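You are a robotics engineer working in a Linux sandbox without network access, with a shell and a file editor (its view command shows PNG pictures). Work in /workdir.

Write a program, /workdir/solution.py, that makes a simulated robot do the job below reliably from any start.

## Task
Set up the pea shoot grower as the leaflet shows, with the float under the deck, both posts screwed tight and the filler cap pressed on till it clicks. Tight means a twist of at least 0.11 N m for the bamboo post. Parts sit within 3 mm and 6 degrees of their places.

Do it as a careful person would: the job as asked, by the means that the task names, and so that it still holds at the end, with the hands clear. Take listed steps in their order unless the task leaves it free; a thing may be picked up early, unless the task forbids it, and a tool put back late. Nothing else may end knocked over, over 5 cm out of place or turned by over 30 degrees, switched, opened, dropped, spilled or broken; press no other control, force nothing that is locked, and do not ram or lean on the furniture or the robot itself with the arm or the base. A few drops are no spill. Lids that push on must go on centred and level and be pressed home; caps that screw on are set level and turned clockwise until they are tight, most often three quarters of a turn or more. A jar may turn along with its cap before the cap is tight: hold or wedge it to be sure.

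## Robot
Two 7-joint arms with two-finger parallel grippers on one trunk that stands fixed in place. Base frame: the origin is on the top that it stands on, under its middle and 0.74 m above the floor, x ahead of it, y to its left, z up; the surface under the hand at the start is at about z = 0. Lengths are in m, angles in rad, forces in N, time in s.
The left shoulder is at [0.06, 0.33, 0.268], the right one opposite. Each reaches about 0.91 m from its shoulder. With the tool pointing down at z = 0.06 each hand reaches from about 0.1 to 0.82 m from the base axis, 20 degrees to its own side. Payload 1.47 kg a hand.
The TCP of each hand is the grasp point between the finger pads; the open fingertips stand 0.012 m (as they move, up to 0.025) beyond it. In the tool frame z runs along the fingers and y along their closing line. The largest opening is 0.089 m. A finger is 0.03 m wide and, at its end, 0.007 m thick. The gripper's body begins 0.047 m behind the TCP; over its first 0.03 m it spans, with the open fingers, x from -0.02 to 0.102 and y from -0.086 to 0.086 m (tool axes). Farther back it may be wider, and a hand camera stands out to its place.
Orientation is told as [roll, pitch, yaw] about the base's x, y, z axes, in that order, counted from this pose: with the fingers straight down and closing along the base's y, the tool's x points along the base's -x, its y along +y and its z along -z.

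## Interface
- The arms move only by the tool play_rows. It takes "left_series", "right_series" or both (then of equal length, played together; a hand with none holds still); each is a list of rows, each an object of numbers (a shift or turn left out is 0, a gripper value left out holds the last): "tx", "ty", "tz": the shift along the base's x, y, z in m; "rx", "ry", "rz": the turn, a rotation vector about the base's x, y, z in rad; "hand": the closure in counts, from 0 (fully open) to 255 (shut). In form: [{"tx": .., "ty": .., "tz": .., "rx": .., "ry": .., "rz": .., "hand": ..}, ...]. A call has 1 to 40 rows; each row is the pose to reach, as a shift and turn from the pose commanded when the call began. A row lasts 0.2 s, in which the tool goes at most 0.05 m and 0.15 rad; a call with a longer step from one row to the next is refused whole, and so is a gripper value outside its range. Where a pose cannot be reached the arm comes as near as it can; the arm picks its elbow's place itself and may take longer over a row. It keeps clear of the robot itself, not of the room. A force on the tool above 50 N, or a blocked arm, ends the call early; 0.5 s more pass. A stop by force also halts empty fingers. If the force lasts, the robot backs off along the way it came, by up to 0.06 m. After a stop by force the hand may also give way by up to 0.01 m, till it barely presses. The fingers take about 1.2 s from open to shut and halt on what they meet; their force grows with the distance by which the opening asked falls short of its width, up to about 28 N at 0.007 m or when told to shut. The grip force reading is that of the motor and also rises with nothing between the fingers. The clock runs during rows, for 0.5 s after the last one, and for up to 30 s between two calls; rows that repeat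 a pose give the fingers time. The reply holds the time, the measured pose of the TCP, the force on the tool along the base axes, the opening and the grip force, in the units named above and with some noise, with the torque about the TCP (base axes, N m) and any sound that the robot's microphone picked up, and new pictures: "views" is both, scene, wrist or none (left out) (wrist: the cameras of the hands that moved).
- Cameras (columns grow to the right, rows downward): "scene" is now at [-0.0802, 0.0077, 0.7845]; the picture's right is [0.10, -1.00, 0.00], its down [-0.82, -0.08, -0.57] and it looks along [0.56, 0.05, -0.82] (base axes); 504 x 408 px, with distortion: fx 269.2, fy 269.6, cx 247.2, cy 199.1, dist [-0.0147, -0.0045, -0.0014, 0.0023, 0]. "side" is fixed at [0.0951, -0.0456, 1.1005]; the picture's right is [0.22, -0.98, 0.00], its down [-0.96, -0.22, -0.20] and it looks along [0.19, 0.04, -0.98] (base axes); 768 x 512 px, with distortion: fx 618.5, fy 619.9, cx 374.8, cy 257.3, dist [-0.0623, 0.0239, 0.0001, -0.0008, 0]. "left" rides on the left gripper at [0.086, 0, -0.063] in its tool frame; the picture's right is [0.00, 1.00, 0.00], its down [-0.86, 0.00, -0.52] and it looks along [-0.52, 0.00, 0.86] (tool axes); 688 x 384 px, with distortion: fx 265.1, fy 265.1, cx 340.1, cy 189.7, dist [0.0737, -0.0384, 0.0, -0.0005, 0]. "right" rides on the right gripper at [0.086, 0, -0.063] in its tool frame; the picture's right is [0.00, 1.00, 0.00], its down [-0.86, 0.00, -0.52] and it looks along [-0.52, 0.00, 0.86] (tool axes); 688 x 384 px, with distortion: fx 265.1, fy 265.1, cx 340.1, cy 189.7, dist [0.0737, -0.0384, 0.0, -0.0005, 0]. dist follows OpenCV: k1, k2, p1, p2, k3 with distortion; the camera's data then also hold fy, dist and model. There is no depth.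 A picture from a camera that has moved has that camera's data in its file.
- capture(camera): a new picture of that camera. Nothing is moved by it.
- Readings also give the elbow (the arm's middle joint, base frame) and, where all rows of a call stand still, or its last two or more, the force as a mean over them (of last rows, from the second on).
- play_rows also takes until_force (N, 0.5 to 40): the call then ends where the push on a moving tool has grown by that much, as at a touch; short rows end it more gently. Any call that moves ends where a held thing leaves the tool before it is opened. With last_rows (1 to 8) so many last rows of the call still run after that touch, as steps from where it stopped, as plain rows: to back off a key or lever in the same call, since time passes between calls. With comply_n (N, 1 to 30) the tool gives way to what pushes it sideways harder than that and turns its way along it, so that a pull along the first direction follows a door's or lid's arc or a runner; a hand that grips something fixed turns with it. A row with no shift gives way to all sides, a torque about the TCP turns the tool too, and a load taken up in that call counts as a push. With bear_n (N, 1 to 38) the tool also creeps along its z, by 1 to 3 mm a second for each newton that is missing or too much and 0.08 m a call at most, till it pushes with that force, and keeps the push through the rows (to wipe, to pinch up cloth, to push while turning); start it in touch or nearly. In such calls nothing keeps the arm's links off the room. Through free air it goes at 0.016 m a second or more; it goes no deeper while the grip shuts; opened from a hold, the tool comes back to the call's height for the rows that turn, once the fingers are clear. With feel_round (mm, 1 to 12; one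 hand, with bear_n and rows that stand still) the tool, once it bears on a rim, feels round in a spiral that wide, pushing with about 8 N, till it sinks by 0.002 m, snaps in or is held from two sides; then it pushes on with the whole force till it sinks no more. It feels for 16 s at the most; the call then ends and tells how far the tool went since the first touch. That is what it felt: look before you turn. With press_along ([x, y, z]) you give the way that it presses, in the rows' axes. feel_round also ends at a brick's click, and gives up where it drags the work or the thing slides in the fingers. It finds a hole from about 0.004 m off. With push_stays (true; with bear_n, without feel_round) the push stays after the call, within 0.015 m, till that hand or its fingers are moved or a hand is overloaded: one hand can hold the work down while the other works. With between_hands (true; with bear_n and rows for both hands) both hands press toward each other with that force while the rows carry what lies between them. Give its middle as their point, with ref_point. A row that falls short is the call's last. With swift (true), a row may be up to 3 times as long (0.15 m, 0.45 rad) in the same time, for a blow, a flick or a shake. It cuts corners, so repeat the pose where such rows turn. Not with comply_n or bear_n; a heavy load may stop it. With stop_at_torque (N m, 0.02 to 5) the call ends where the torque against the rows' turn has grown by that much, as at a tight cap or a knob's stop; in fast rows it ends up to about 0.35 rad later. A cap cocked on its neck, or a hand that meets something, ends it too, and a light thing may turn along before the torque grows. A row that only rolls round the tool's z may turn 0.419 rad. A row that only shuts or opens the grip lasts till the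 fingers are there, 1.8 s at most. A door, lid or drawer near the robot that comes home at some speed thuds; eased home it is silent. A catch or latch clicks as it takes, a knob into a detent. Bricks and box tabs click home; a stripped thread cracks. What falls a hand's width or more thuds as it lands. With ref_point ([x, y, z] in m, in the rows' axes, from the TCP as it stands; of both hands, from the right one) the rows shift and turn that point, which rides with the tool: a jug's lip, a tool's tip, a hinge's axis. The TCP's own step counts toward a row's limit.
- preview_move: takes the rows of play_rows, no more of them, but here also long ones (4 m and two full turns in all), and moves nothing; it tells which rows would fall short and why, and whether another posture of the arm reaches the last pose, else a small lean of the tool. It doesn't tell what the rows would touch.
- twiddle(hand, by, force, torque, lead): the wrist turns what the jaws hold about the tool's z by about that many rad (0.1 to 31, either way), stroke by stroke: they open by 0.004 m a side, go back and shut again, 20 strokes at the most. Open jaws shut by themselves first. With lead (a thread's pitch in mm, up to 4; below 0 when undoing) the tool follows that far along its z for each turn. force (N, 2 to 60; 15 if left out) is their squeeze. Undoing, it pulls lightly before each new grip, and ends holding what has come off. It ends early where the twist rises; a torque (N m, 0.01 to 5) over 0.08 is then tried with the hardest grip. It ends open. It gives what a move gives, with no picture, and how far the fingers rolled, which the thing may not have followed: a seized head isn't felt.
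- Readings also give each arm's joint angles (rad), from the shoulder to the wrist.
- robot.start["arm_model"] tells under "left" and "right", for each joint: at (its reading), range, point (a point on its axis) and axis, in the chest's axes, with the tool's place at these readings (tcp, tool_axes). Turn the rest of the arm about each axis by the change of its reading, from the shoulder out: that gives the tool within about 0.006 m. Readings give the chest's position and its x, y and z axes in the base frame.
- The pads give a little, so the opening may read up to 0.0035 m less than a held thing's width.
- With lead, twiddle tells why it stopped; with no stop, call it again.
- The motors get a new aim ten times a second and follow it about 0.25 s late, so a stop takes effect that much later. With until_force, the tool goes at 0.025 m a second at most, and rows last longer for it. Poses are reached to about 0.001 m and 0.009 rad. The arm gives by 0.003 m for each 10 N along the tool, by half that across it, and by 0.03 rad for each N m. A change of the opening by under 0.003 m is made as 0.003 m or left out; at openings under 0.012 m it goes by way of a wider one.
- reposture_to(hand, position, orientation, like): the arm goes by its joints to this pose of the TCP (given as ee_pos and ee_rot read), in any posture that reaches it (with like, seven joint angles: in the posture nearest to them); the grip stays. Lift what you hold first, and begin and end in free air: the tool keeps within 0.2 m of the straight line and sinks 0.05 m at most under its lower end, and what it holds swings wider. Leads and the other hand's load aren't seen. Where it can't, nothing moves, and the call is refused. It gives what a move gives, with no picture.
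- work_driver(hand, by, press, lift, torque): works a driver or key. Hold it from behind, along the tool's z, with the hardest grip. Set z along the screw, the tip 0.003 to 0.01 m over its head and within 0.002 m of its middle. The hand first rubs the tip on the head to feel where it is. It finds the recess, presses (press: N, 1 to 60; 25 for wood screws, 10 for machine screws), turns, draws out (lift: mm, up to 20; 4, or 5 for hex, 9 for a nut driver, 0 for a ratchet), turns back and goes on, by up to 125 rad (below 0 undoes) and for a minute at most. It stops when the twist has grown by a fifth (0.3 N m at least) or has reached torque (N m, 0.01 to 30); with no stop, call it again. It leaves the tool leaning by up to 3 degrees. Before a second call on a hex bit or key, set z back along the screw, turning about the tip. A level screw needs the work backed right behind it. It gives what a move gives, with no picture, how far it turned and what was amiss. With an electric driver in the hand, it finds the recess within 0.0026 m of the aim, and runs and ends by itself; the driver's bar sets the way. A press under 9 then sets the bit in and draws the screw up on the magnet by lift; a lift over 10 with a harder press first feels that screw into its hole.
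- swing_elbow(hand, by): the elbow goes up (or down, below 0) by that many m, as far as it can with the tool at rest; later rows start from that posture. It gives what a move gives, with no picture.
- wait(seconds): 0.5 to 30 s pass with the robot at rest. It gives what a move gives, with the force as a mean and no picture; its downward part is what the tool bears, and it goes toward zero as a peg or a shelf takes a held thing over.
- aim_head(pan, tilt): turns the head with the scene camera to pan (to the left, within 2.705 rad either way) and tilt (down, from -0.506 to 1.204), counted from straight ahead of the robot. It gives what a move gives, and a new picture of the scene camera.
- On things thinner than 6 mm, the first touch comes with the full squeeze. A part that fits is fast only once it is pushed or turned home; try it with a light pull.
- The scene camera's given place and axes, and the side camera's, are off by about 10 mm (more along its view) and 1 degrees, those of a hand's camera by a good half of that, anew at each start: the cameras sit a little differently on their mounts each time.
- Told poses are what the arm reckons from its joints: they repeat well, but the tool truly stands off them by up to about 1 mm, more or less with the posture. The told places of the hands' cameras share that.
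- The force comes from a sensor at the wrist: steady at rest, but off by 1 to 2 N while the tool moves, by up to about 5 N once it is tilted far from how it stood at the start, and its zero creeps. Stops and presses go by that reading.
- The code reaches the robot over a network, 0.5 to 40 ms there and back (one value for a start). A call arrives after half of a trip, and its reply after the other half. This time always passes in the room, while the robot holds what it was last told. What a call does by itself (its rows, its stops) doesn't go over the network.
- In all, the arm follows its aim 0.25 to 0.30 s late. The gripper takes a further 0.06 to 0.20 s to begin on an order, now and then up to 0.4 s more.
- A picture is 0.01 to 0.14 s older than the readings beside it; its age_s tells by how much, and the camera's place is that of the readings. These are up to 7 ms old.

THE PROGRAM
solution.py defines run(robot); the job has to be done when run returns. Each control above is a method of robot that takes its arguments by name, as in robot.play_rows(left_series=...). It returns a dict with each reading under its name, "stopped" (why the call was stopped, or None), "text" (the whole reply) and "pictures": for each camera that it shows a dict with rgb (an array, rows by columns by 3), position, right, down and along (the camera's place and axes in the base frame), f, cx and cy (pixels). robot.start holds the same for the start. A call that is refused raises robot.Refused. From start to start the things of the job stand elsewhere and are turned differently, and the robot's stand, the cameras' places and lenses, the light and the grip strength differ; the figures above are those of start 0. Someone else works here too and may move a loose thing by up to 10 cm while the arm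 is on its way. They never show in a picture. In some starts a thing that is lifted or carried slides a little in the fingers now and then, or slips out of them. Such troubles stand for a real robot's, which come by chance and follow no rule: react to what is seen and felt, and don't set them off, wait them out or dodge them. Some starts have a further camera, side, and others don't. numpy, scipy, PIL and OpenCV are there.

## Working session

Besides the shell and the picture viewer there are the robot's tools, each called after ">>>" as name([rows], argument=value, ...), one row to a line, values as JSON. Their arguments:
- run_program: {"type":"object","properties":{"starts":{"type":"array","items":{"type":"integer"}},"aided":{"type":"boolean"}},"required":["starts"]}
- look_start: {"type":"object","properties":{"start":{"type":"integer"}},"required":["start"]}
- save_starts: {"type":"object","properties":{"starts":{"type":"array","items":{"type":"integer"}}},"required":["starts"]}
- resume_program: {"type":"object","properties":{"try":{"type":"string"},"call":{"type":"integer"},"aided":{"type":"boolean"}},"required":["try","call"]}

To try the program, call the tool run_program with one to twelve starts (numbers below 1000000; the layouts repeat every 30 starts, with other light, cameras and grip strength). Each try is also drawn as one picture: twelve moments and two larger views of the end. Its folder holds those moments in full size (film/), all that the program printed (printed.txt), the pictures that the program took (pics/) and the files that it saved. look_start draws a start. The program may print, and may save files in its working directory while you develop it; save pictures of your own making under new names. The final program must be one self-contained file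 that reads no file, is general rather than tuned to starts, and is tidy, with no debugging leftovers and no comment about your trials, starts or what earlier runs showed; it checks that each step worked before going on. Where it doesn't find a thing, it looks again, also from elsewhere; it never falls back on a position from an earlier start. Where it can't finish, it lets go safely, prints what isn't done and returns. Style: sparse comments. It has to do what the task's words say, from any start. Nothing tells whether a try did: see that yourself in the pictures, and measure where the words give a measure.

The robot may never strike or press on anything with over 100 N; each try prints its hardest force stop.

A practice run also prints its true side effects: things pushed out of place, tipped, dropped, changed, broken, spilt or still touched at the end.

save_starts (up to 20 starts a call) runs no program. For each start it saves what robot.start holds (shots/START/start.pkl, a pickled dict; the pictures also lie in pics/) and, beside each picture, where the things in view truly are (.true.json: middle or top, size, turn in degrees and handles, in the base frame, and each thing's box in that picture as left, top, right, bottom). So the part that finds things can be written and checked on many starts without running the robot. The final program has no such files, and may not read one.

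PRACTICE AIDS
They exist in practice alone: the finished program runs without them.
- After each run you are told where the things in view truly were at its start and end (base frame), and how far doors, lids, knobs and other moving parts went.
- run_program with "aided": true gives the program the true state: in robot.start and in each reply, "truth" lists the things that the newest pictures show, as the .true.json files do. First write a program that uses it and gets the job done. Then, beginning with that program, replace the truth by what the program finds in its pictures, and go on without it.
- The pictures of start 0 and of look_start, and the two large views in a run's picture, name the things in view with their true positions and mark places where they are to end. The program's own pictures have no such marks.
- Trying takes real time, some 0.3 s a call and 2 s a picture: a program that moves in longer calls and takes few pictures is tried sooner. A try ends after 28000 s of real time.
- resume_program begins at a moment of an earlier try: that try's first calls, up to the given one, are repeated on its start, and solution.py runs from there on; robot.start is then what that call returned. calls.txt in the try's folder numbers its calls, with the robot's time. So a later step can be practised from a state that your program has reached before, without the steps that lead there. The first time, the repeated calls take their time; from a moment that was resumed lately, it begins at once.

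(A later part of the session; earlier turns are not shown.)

View /workdir/tmp/a.png

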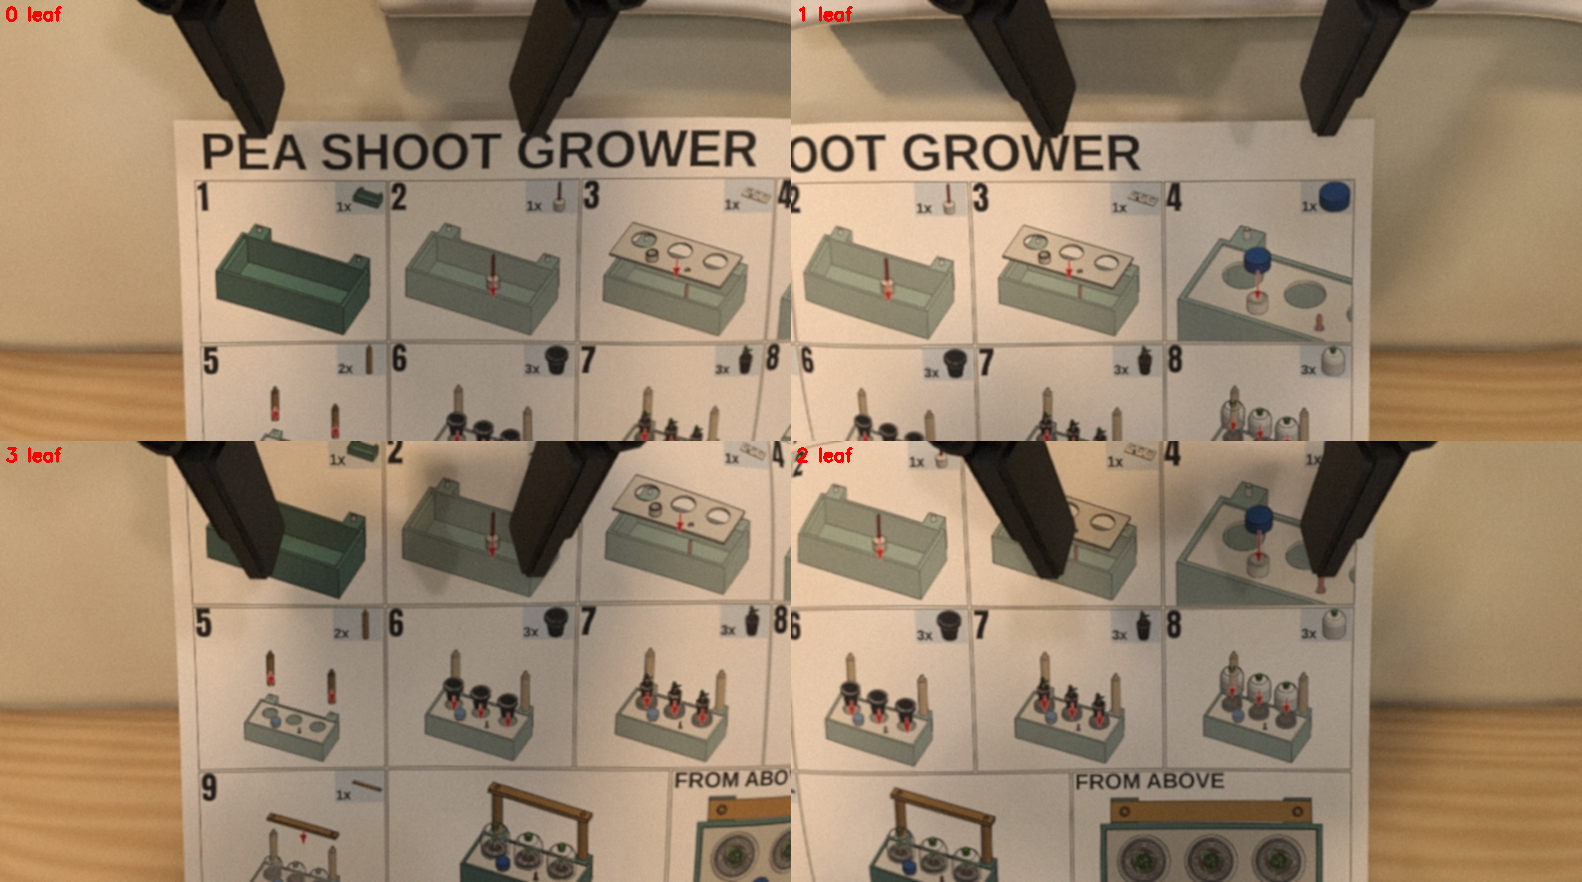

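View /workdir/tmp/b.png

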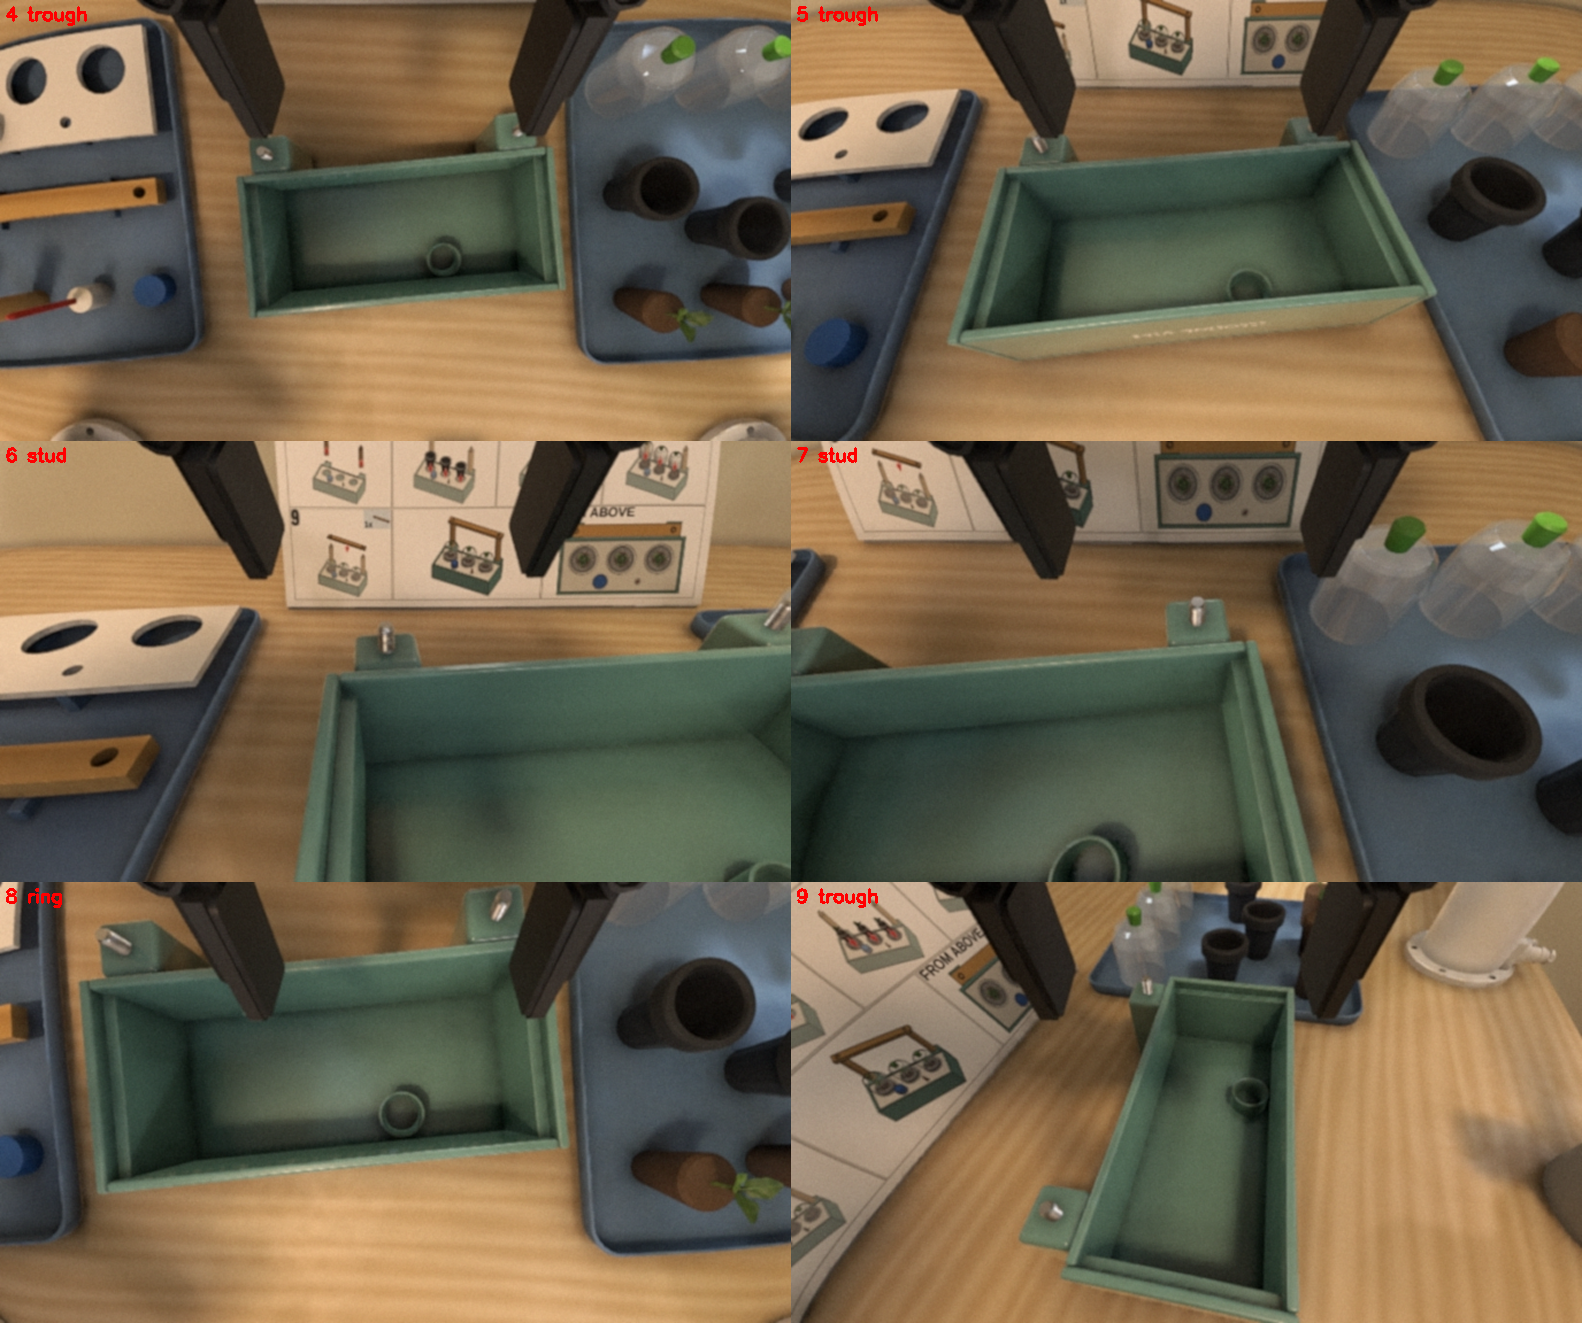

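View /workdir/tmp/c.png

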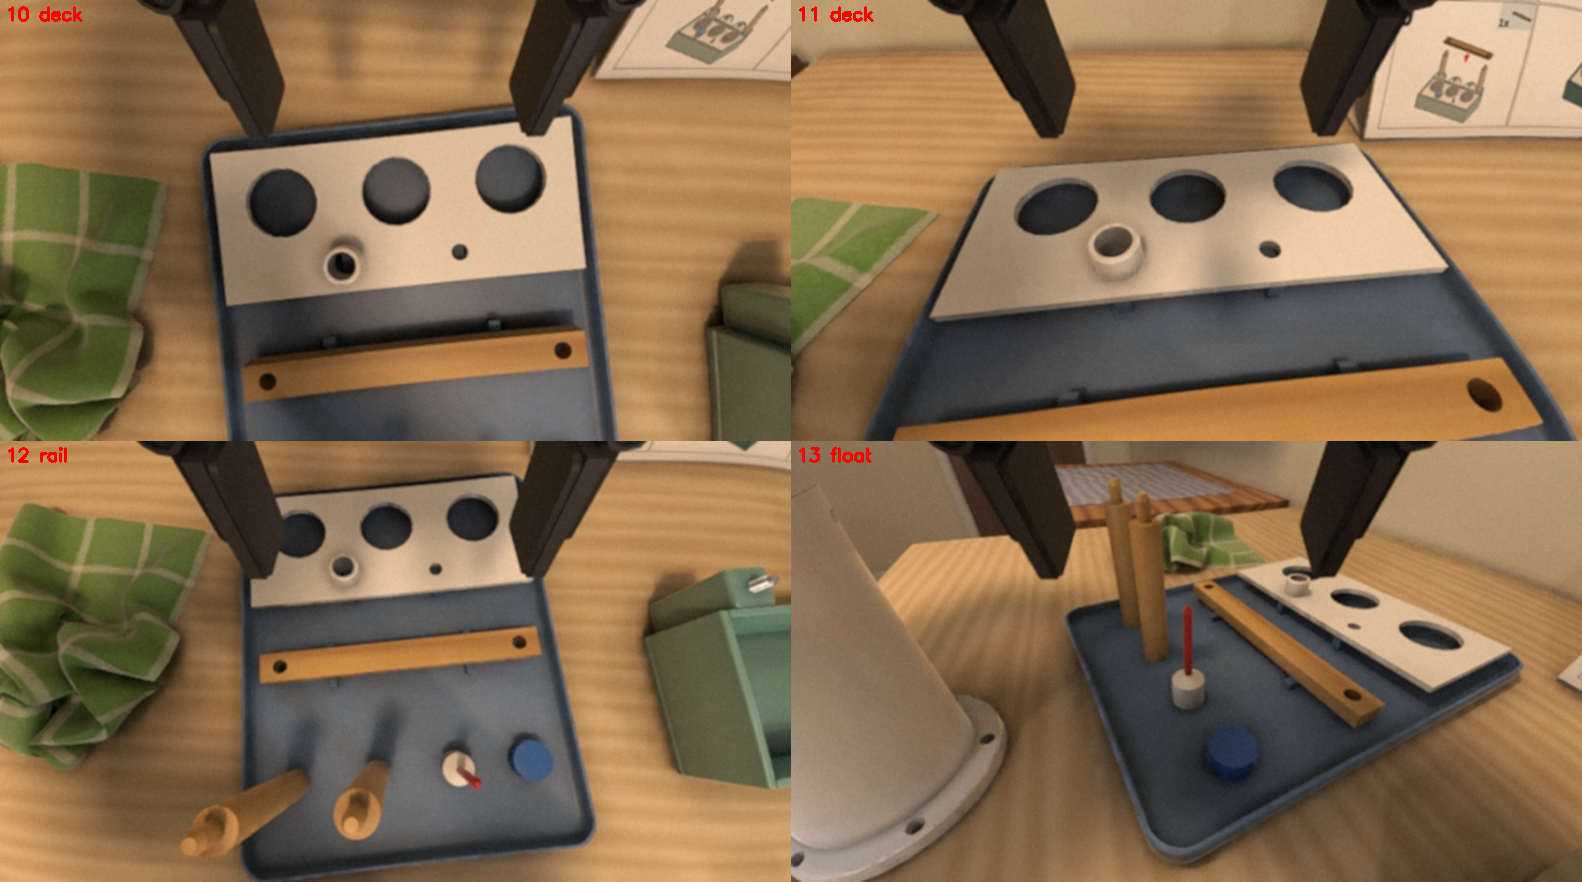

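View /workdir/tmp/d.png

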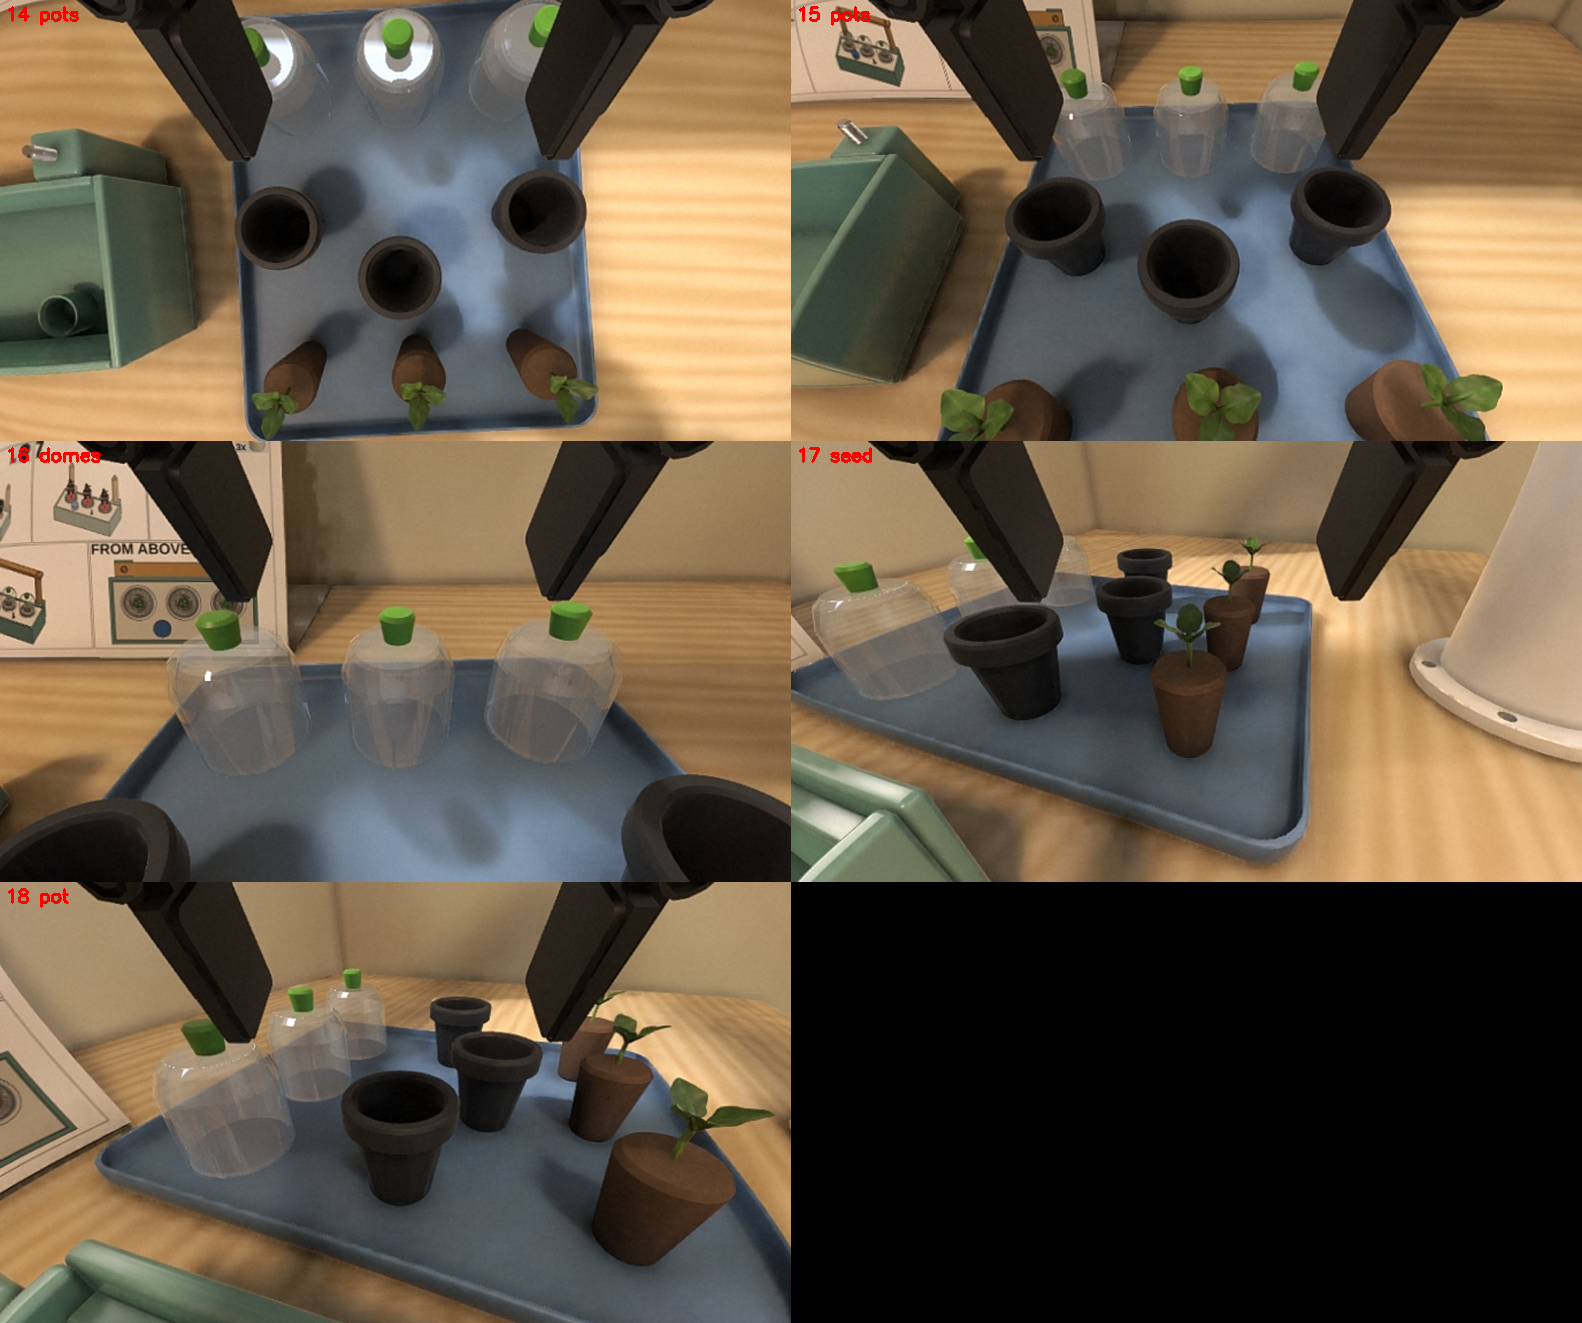

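```bash
cd /workdir; cat > dev/cam.py <<'EOF'
import numpy as np, cv2, pickle
from scipy.spatial.transform import Rotation as Rot
from scipy.optimize import least_squares
class View:
    def __init__(s, pic, mount=np.zeros(6)):
        s.rgb = pic['rgb']; s.p0 = np.array(pic['position'], float)
        u, _, vt = np.linalg.svd(np.array([pic['right'], pic['down'], pic['along']], float).T)
        s.R0 = u @ vt
        s.K = np.array([[pic['f'], 0, pic['cx']], [0, pic.get('fy', pic['f']), pic['cy']], [0, 0, 1.0]])
        s.dist = np.array(pic.get('dist', np.zeros(5)), float)
        s.set(mount)
    def set(s, m):
        s.p = s.p0 + s.R0 @ m[:3]; s.R = s.R0 @ Rot.from_rotvec(m[3:]).as_matrix(); return s
    def project(s, P):
        q = (np.asarray(P, float) - s.p) @ s.R
        x, y = q[..., 0] / q[..., 2], q[..., 1] / q[..., 2]
        k1, k2, p1, p2, k3 = s.dist; r = x * x + y * y; g = 1 + r * (k1 + r * (k2 + r * k3))
        return np.stack([s.K[0, 0] * (x * g + 2 * p1 * x * y + p2 * (r + 2 * x * x)) + s.K[0, 2],
                         s.K[1, 1] * (y * g + p1 * (r + 2 * y * y) + 2 * p2 * x * y) + s.K[1, 2]], -1)
    def local(s, uv):
        n = cv2.undistortPointsIter(np.asarray(uv, float).reshape(-1, 1, 2), s.K, s.dist, None, None, (3, 30, 1e-9)).reshape(-1, 2)
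        d = np.c_[n, np.ones(len(n))]
        return d / np.linalg.norm(d, axis=1, keepdims=True)
    def rays(s, uv): return s.local(uv) @ s.R.T
    def at(s, uv, z):
        d = s.rays(uv); return s.p + d * ((z - s.p[2]) / d[:, 2])[:, None]
EOF
cat > dev/ba1.py <<'EOF'
import sys; sys.path.insert(0,'dev')
from cam import *
shots=pickle.load(open('runs/004_start0/shots.pkl','rb'))
def calib(pics):
    V=[View(p) for p in pics]
    sift=cv2.SIFT_create(contrastThreshold=0.012)
    F=[sift.detectAndCompute(cv2.cvtColor(v.rgb,cv2.COLOR_RGB2GRAY),None) for v in V]
    bf=cv2.BFMatcher(); pairs=[]
    for i in range(len(V)):
        for j in range(i+1,len(V)):
            m=[a for a,b in bf.knnMatch(F[i][1],F[j][1],k=2) if a.distance<0.75*b.distance]
            if not m: continue
            a=np.array([F[i][0][k.queryIdx].pt for k in m])-0.25; b=np.array([F[j][0][k.trainIdx].pt for k in m])-0.25
            ok=np.linalg.norm(a-b,axis=1)>6
            if ok.sum()>3: pairs.append((i,j,V[i].local(a[ok]),V[j].local(b[ok])))
    def res(m):
        for v in V: v.set(m)
        out=[]
        for i,j,a,b in pairs:
            a=a@V[i].R.T; b=b@V[j].R.T; t=V[j].p-V[i].p; t/=np.linalg.norm(t)
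            na=np.cross(t,a); nb=np.cross(t,b)
            out.append(265*np.sum(na*b,1)/np.sqrt((na**2).sum(1)+(nb**2).sum(1)))
        return np.concatenate(out)
    m=np.zeros(6)
    for sc in (3,1,0.4):
        r=least_squares(res,m,loss='cauchy',f_scale=sc,x_scale=0.01); m=r.x
    e=res(m); print(len(e),(abs(e)<1).sum(),np.median(abs(e)),np.round(m*1000,2), 'sd',np.round(1000*0.4*np.sqrt(np.diag(np.linalg.inv(r.jac.T@r.jac))),2))
    k=0
    for i,j,a,b in pairs:
        x=e[k:k+len(a)];k+=len(a); g=x[abs(x)<2]
        if len(g)>12: print(i,j,len(g),np.round(np.median(g),2),np.round(np.std(g),2),end=' | ')
    print()
    return m
calib([s[2] for s in shots if s[1]=='left'])
calib([s[2] for s in shots if s[1]=='right'])
EOF
time python3 dev/ba1.py
```

```text
6527 2123 23.12695055164248 [-2.52 -7.21 -8.81  4.57  3.83  7.18] sd [0.16 0.24 0.22 0.35 0.27 0.09]
0 1 298 0.13 0.3 | 0 2 111 -0.16 0.36 | 0 3 207 -0.25 0.27 | 0 6 13 -0.2 0.63 | 1 2 219 -0.04 0.3 | 1 3 112 0.01 0.25 | 2 3 340 -0.13 0.33 | 2 5 28 0.37 0.45 | 2 6 72 -0.03 0.23 | 2 7 16 0.25 0.39 | 2 9 43 -0.05 0.31 | 3 5 25 0.25 0.39 | 3 6 99 0.14 0.34 | 3 7 21 0.23 0.43 | 3 9 49 0.18 0.46 | 3 11 25 0.41 0.29 | 4 8 45 -0.0 0.83 | 4 9 17 -0.01 0.78 | 5 6 65 -0.1 0.43 | 5 7 43 0.11 0.78 | 5 9 42 -0.01 0.3 | 6 7 50 0.09 0.32 | 6 9 27 0.01 0.34 | 6 11 38 -0.2 0.37 | 7 9 25 0.1 0.37 | 10 11 19 -0.59 0.66 | 10 12 26 0.11 0.68 | 
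455 50 30.153543635982885 [ 30.14  -0.19  30.23 -87.48   3.91 -23.82] sd [0.49 0.46 0.45 1.32 2.03 1.86]
1 2 34 0.39 0.59 | 
real	0m3.551s
user	0m5.577s
sys	0m0.250s
```

```bash
cd /workdir; python3 -c "
import pickle,cv2,numpy as np
ims=[]
for s in range(30):
    st=pickle.load(open(f'shots/{s}/start.pkl','rb'))
    im=cv2.resize(st['pictures']['scene']['rgb'][:330,:,::-1],(360,236),interpolation=cv2.INTER_AREA).copy()
    cv2.putText(im,str(s),(10,30),0,1,(0,0,255),2)
    ims.append(im)
cv2.imwrite(f'tmp/a.png',np.vstack([np.hstack(ims[i:i+5]) for i in range(0,30,5)]))
"
```

```text
(no output)
```

View /workdir/tmp/a.png

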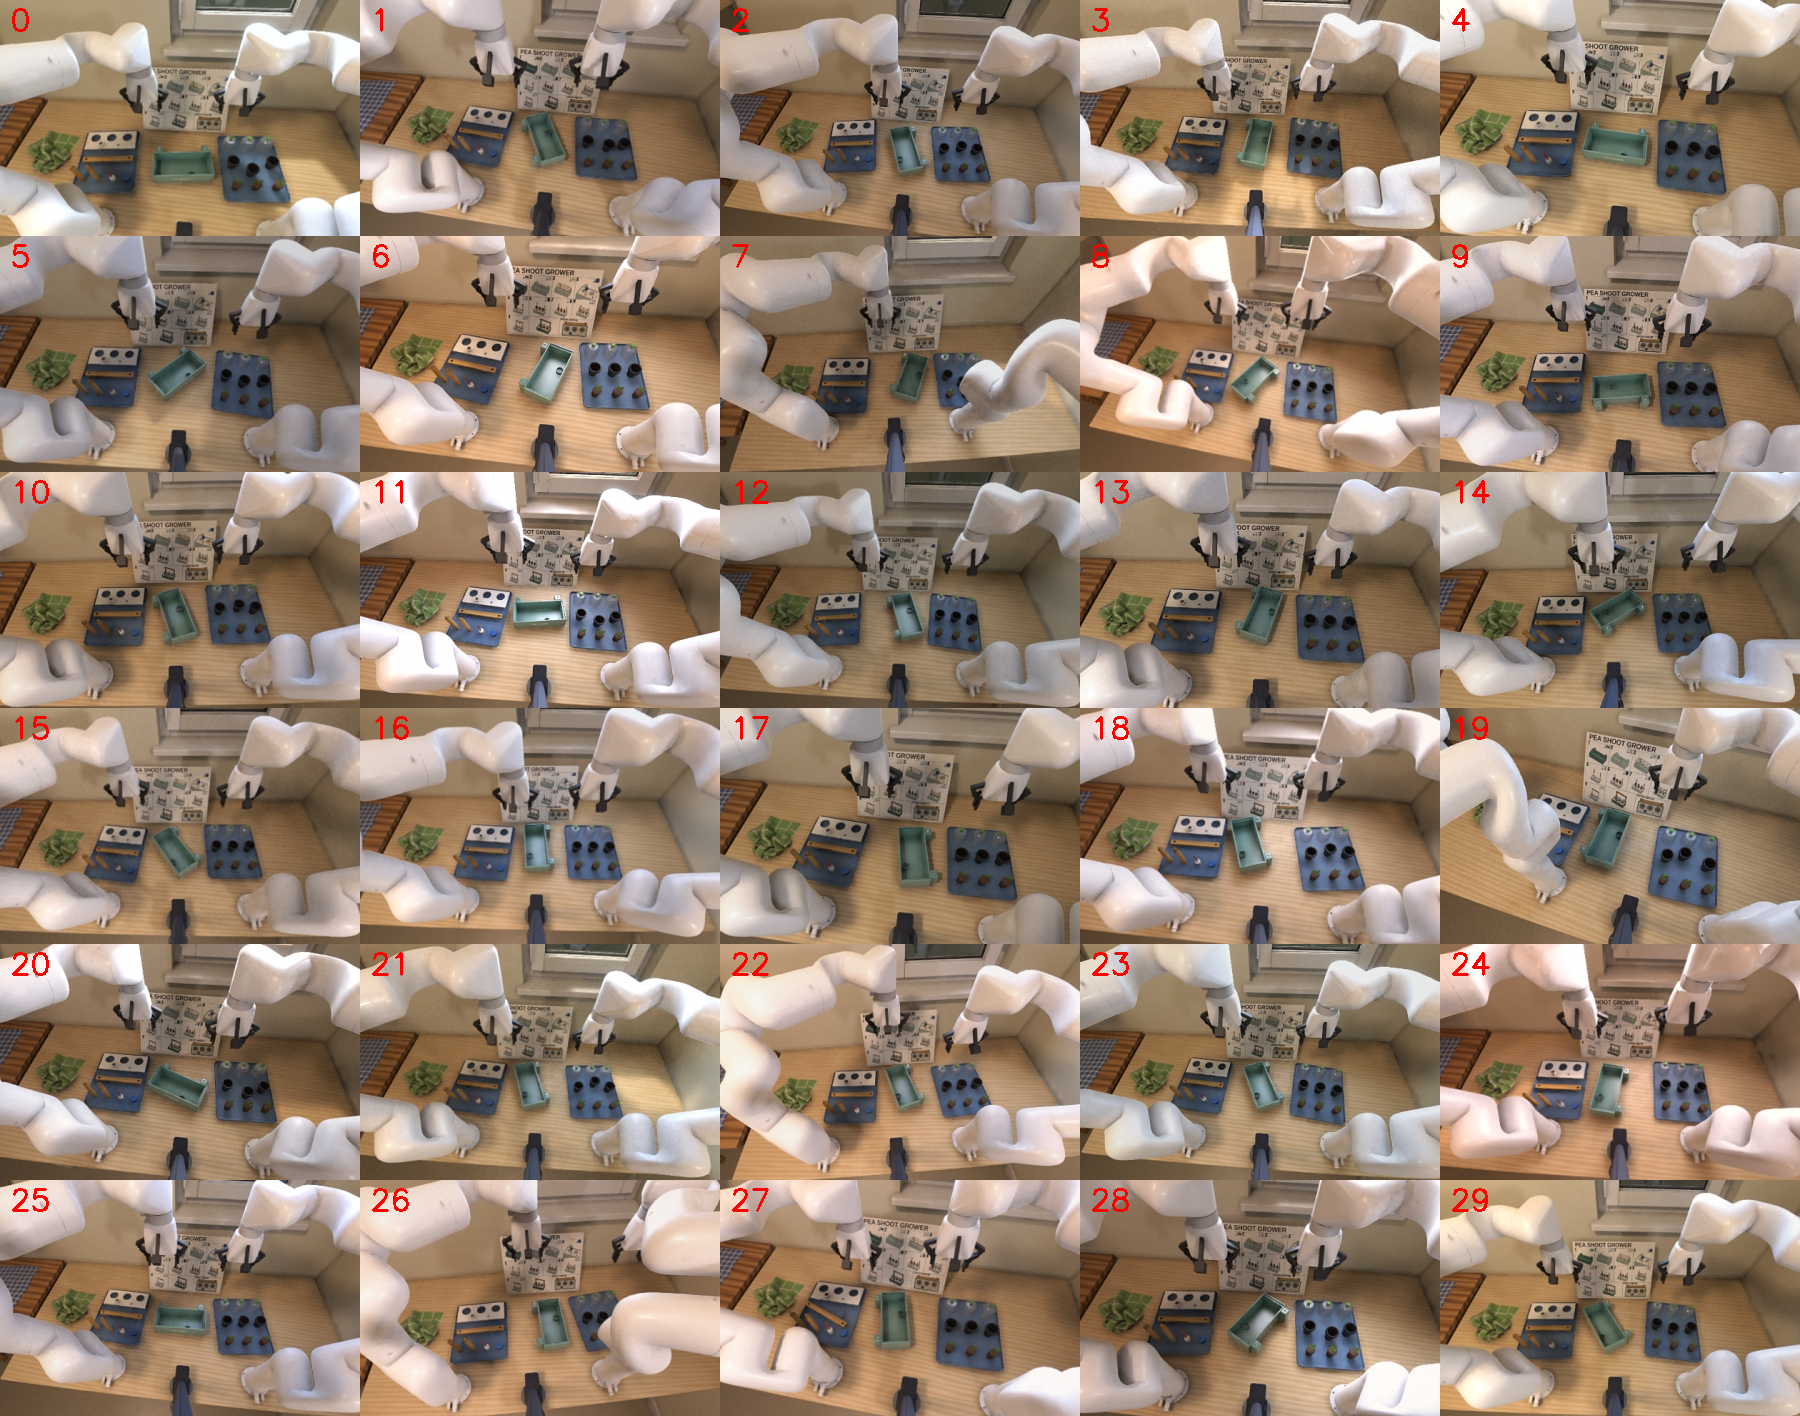

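```bash
cd /workdir; cat > dev/truth.py <<'EOF'
import json,glob,numpy as np
def truth(s):
    out=[]
    for f in glob.glob(f'/workdir/shots/{s}/pics/*.true.json'):
        for t in json.load(open(f))['things']:
            if not any(t['name']==o['name'] and t['centre']==o['centre'] for o in out): out.append(t)
    return out
EOF
python3 -c "
import sys; sys.path.insert(0,'dev')
from truth import *
allp={}
for s in range(30):
    T=truth(s)
    for t in T: allp.setdefault(t['name'],[]).append(t['centre']+[t['yaw']]+t['size']+t['foot_top_z'])
    g=lambda n:[t for t in T if t['name']==n]
    d=g('pot deck')[0]; a=np.radians(d['yaw']+90); R=np.array([[np.cos(a),np.sin(a)],[-np.sin(a),np.cos(a)]])
    f=lambda t:'(%d,%d)'%tuple(1000*R@(np.array(t['centre'][:2])-d['centre'][:2]))
    print(s,len(T),*[n[-4:]+''.join(f(t) for t in g(n)) for n in ('bamboo rail','bamboo post','water float','filler cap')],g('bamboo rail')[0]['yaw']-d['yaw'],end=' ')
    P=np.array([t['centre'][:2] for t in T if t['name'] in('plant pot','seedling','seedling dome')]); r=np.array([t['size'][0]/2 for t in T if t['name'] in('plant pot','seedling','seedling dome')])
    D=np.linalg.norm(P[:,None]-P[None],axis=2)-r[:,None]-r[None]+np.eye(len(P)); print('gap',int(D.min()*1000))
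for n,v in allp.items(): print(n,np.min(v,0),np.max(v,0))
"
```

```text
0 16 rail(-104,0) post(-199,95)(-199,30) loat(-199,-35)  cap(-198,-94) 0.0 gap 22
1 16 rail(-105,-1) post(-200,93)(-200,28) loat(-199,-37)  cap(-198,-97) 1.0 gap 19
2 16 rail(-105,0) post(-199,95)(-199,30) loat(-199,-34)  cap(-200,-94) 0.0 gap 24
3 16 rail(-105,0) post(-200,95)(-199,30) loat(-200,-34)  cap(-201,-94) 0.0 gap 23
4 16 rail(-105,0) post(-200,94)(-200,29) loat(-200,-35)  cap(-200,-95) 0.0 gap 23
5 16 rail(-105,-1) post(-200,94)(-200,29) loat(-200,-35)  cap(-200,-95) 0.0 gap 23
6 16 rail(-104,0) post(-200,94)(-200,29) loat(-200,-35)  cap(-200,-95) 0.0 gap 24
7 16 rail(-105,0) post(-200,95)(-199,30) loat(-200,-34)  cap(-200,-94) 0.0 gap 21
8 16 rail(-104,-1) post(-200,92)(-200,27) loat(-199,-37)  cap(-199,-97) 1.0 gap 24
9 16 rail(-104,0) post(-199,96)(-199,31) loat(-199,-34)  cap(-199,-93) 0.0 gap 24
10 16 rail(-105,0) post(-200,93)(-199,28) loat(-199,-36)  cap(-199,-96) 0.0 gap 23
11 16 rail(-105,-1) post(-200,93)(-201,28) loat(-200,-36)  cap(-200,-96) 0.0 gap 24
12 16 rail(-104,-1) post(-201,93)(-200,28) loat(-199,-37)  cap(-199,-96) 1.0 gap 23
13 16 rail(-104,0) post(-199,94)(-199,29) loat(-199,-35)  cap(-199,-95) 0.0 gap 24
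14 16 rail(-105,0) post(-200,94)(-200,29) loat(-199,-35)  cap(-199,-95) 0.0 gap 24
15 16 rail(-104,0) post(-199,94)(-200,29) loat(-199,-35)  cap(-200,-95) 0.0 gap 23
16 16 rail(-105,0) post(-199,94)(-199,29) loat(-199,-35)  cap(-200,-95) 0.0 gap 24
17 16 rail(-104,0) post(-200,94)(-199,29) loat(-199,-35)  cap(-199,-94) 0.0 gap 24
18 16 rail(-105,0) post(-200,94)(-200,29) loat(-200,-35)  cap(-200,-95) 0.0 gap 23
19 16 rail(-105,0) post(-199,95)(-199,30) loat(-199,-34)  cap(-200,-94) 0.0 gap 20
20 16 rail(-105,0) post(-200,92)(-199,27) loat(-199,-37)  cap(-198,-97) 1.0 gap 24
21 16 rail(-105,0) post(-199,95)(-199,30) loat(-200,-35)  cap(-199,-94) 0.0 gap 15
22 16 rail(-105,0) post(-200,94)(-199,29) loat(-200,-35)  cap(-200,-95) 0.0 gap 24
23 16 rail(-105,-1) post(-200,92)(-200,27) loat(-199,-37)  cap(-199,-96) 1.0 gap 23
24 16 rail(-105,0) post(-200,95)(-200,30) loat(-200,-34)  cap(-200,-94) 0.0 gap 24
25 16 rail(-104,0) post(-200,93)(-199,28) loat(-199,-36)  cap(-199,-96) 0.0 gap 24
26 16 rail(-105,0) post(-199,95)(-199,30) loat(-199,-34)  cap(-199,-94) 0.0 gap 22
27 16 rail(-121,17) post(-199,94)(-199,29) loat(-199,-35)  cap(-199,-95) -19.0 gap 24
28 16 rail(-105,0) post(-199,96)(-200,31) loat(-199,-34)  cap(-201,-94) 0.0 gap 24
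29 16 rail(-105,0) post(-199,96)(-200,31) loat(-200,-34)  cap(-200,-94) 0.0 gap 23
grower trough [ 2.77e-01 -1.04e-01  4.30e-02 -1.75e+02  2.56e-01  1.46e-01  8.60e-02
  0.00e+00  8.60e-02] [3.81e-01 1.72e-01 4.30e-02 1.72e+02 2.56e-01 1.46e-01 8.60e-02 0.00e+00
 8.60e-02]
water float [ 1.94e-01  1.93e-01  4.50e-02 -9.80e+01  2.40e-02  2.40e-02  8.20e-02
  4.00e-03  8.60e-02] [ 2.63e-01  4.12e-01  4.50e-02 -8.10e+01  2.40e-02  2.40e-02  8.20e-02
  4.00e-03  8.60e-02]
pot deck [ 3.94e-01  2.18e-01  3.10e-02 -9.80e+01  2.42e-01  1.02e-01  2.20e-02
  2.00e-02  4.20e-02] [ 4.63e-01  4.36e-01  3.10e-02 -8.10e+01  2.42e-01  1.02e-01  2.20e-02
  2.00e-02  4.20e-02]
plant pot [ 2.54e-01 -4.73e-01  3.20e-02 -1.79e+02  5.40e-02  5.40e-02  5.60e-02
  4.00e-03  6.00e-02] [ 3.83e-01 -9.60e-02  3.20e-02  1.63e+02  5.40e-02  5.40e-02  5.60e-02
  4.00e-03  6.00e-02]
seedling [ 1.84e-01 -4.69e-01  4.10e-02 -9.80e+01  3.60e-02  3.60e-02  7.50e-02
  4.00e-03  7.90e-02] [ 2.58e-01 -1.02e-01  4.10e-02 -8.40e+01  3.60e-02  3.60e-02  7.50e-02
  4.00e-03  7.90e-02]
seedling dome [ 3.94e-01 -4.70e-01  4.30e-02 -9.80e+01  6.10e-02  6.10e-02  7.80e-02
  4.00e-03  8.20e-02] [ 4.68e-01 -8.90e-02  4.30e-02 -8.40e+01  6.10e-02  6.10e-02  7.80e-02
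  4.00e-03  8.20e-02]
bamboo rail [ 2.89e-01  2.23e-01  1.60e-02 -1.10e+02  2.32e-01  2.40e-02  1.20e-02
  4.00e-03  2.40e-02] [ 3.58e-01  4.41e-01  1.80e-02 -8.10e+01  2.32e-01  2.40e-02  1.20e-02
  1.20e-02  2.80e-02]
filler cap [ 1.93e-01  1.33e-01  1.20e-02 -9.80e+01  3.10e-02  3.10e-02  1.50e-02
  4.00e-03  1.90e-02] [ 2.63e-01  3.52e-01  1.20e-02 -8.10e+01  3.10e-02  3.10e-02  1.50e-02
  4.00e-03  1.90e-02]
bamboo post [ 1.94e-01  2.58e-01  7.00e-02 -9.80e+01  2.20e-02  2.20e-02  1.32e-01
  4.00e-03  1.36e-01] [ 2.63e-01  5.42e-01  7.00e-02 -8.10e+01  2.20e-02  2.20e-02  1.32e-01
  4.00e-03  1.36e-01]
grower leaflet [  0.646  -0.11    0.133 -91.      0.42    0.193   0.265   0.      0.265] [  0.646  -0.11    0.133 -91.      0.42    0.193   0.265   0.      0.265]
```

```bash
cd /workdir; python3 -c "
import pickle,cv2,numpy as np
for s in range(30):
    st=pickle.load(open(f'shots/{s}/start.pkl','rb'))
    print(s,st['left_joint angles'],st['left_ee_rot'],st['right_joint angles'],st['right_ee_rot'],st['left_width'],st['right_width'],st['pictures']['left']['dist'],st['pictures']['right']['cx'])
ims=[]
for s in (3,5,8):
    st=pickle.load(open(f'shots/{s}/start.pkl','rb'))
    im=st['pictures']['left']['rgb'][220:,110:600,::-1]
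    im=(255*(im/255.)**0.5).astype(np.uint8)
    ims.append(cv2.resize(im,None,fx=3,fy=3,interpolation=cv2.INTER_CUBIC))
cv2.imwrite('tmp/a.png',np.vstack(ims))
" | cut -c1-220 | sed -n '1,10p;20p;27p'
```

```text
0 [0.688, -0.241, -0.243, 2.15, -0.059, 1.229, -2.67] [0.0, 0.002, 0.0] [1.449, -0.38, -0.885, 2.117, -0.304, 1.285, -2.454] [0.0, 0.0, 0.002] 0.0888 0.0888 [ 0.0737 -0.0384  0.     -0.0005  0.    ] 340.1
1 [1.065, -0.569, -0.407, 2.107, -0.216, 1.566, -2.424] [0.002, 0.0, 0.0] [0.902, -0.323, -0.241, 1.958, -0.075, 1.497, -2.463] [0.0, 0.0, 0.0] 0.0888 0.0888 [ 0.0737 -0.0384  0.     -0.0005  0.    ] 340.1
2 [0.845, -0.272, -0.176, 2.059, -0.049, 1.351, -2.457] [0.0, 0.0, 0.0] [1.335, -0.681, -0.794, 2.232, -0.471, 1.44, -2.41] [0.0, -0.002, 0.0] 0.0888 0.0888 [ 0.0737 -0.0384  0.     -0.0005  0.    ] 340.1
3 [0.688, -0.229, -0.243, 2.173, -0.059, 1.192, -2.672] [0.001, 0.0, -0.003] [1.4, -0.543, -0.843, 2.175, -0.407, 1.367, -2.421] [0.0, 0.0, 0.002] 0.0887 0.0887 [ 0.0737 -0.0384  0.     -0.0005  0.    ] 340.1
4 [0.681, -0.309, -0.262, 2.112, -0.082, 1.328, -2.691] [0.0, 0.0, 0.0] [1.361, -0.653, -0.82, 2.234, -0.466, 1.407, -2.405] [0.002, 0.0, 0.002] 0.0888 0.0888 [ 0.0737 -0.0384  0.     -0.0005  0.    ] 340.1
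5 [1.07, -0.422, -0.398, 2.1, -0.161, 1.44, -2.419] [0.002, 0.002, -0.002] [1.323, -0.707, -0.798, 2.267, -0.49, 1.431, -2.407] [0.0, -0.002, 0.0] 0.0889 0.0889 [ 0.0737 -0.0384  0.     -0.0005  0.    ] 340.1
6 [0.682, -0.311, -0.265, 2.126, -0.082, 1.318, -2.69] [0.0, 0.0, 0.002] [1.401, -0.565, -0.82, 2.121, -0.407, 1.44, -2.419] [0.0, -0.002, 0.0] 0.0887 0.0887 [ 0.0737 -0.0384  0.     -0.0005  0.    ] 340.1
7 [0.412, 0.086, 0.239, 1.826, -0.021, 1.234, -2.484] [0.0, 0.0, 0.002] [-1.089, -0.265, -0.026, 2.115, -0.007, 1.292, 2.028] [0.001, 0.0, 0.0] 0.0889 0.0889 [ 0.0737 -0.0384  0.     -0.0005  0.    ] 340.1
8 [1.36, -0.611, -0.78, 2.115, -0.415, 1.496, -2.429] [0.0, 0.0, 0.002] [0.74, -0.222, -0.068, 1.869, -0.016, 1.496, -2.468] [0.0, 0.0, 0.002] 0.0888 0.0888 [ 0.0737 -0.0384  0.     -0.0005  0.    ] 340.1
9 [0.661, -0.375, -0.276, 2.171, -0.103, 1.333, -2.714] [0.0, 0.0, 0.0] [1.072, -0.459, -0.412, 2.159, -0.182, 1.41, -2.414] [0.0, 0.0, 0.002] 0.0887 0.0887 [ 0.0737 -0.0384  0.     -0.0005  0.    ] 340.1
19 [-1.288, -0.269, 0.169, 2.115, 0.047, 1.292, 2.004] [0.0, 0.0, 0.0] [0.67, -0.12, 0.058, 1.972, 0.007, 1.288, -2.417] [0.002, -0.002, 0.002] 0.0889 0.0889 [ 0.0737 -0.0384  0.     -0.0005  0.    ] 340.1
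26 [0.565, 0.206, 0.18, 1.491, -0.037, 1.449, -2.395] [0.0, 0.002, 0.0] [-1.068, -0.541, 0.651, 2.1, 0.318, 1.492, 2.625] [0.0, 0.0, 0.0] 0.0889 0.0889 [ 0.0737 -0.0384  0.     -0.0005  0.    ] 340.1
```

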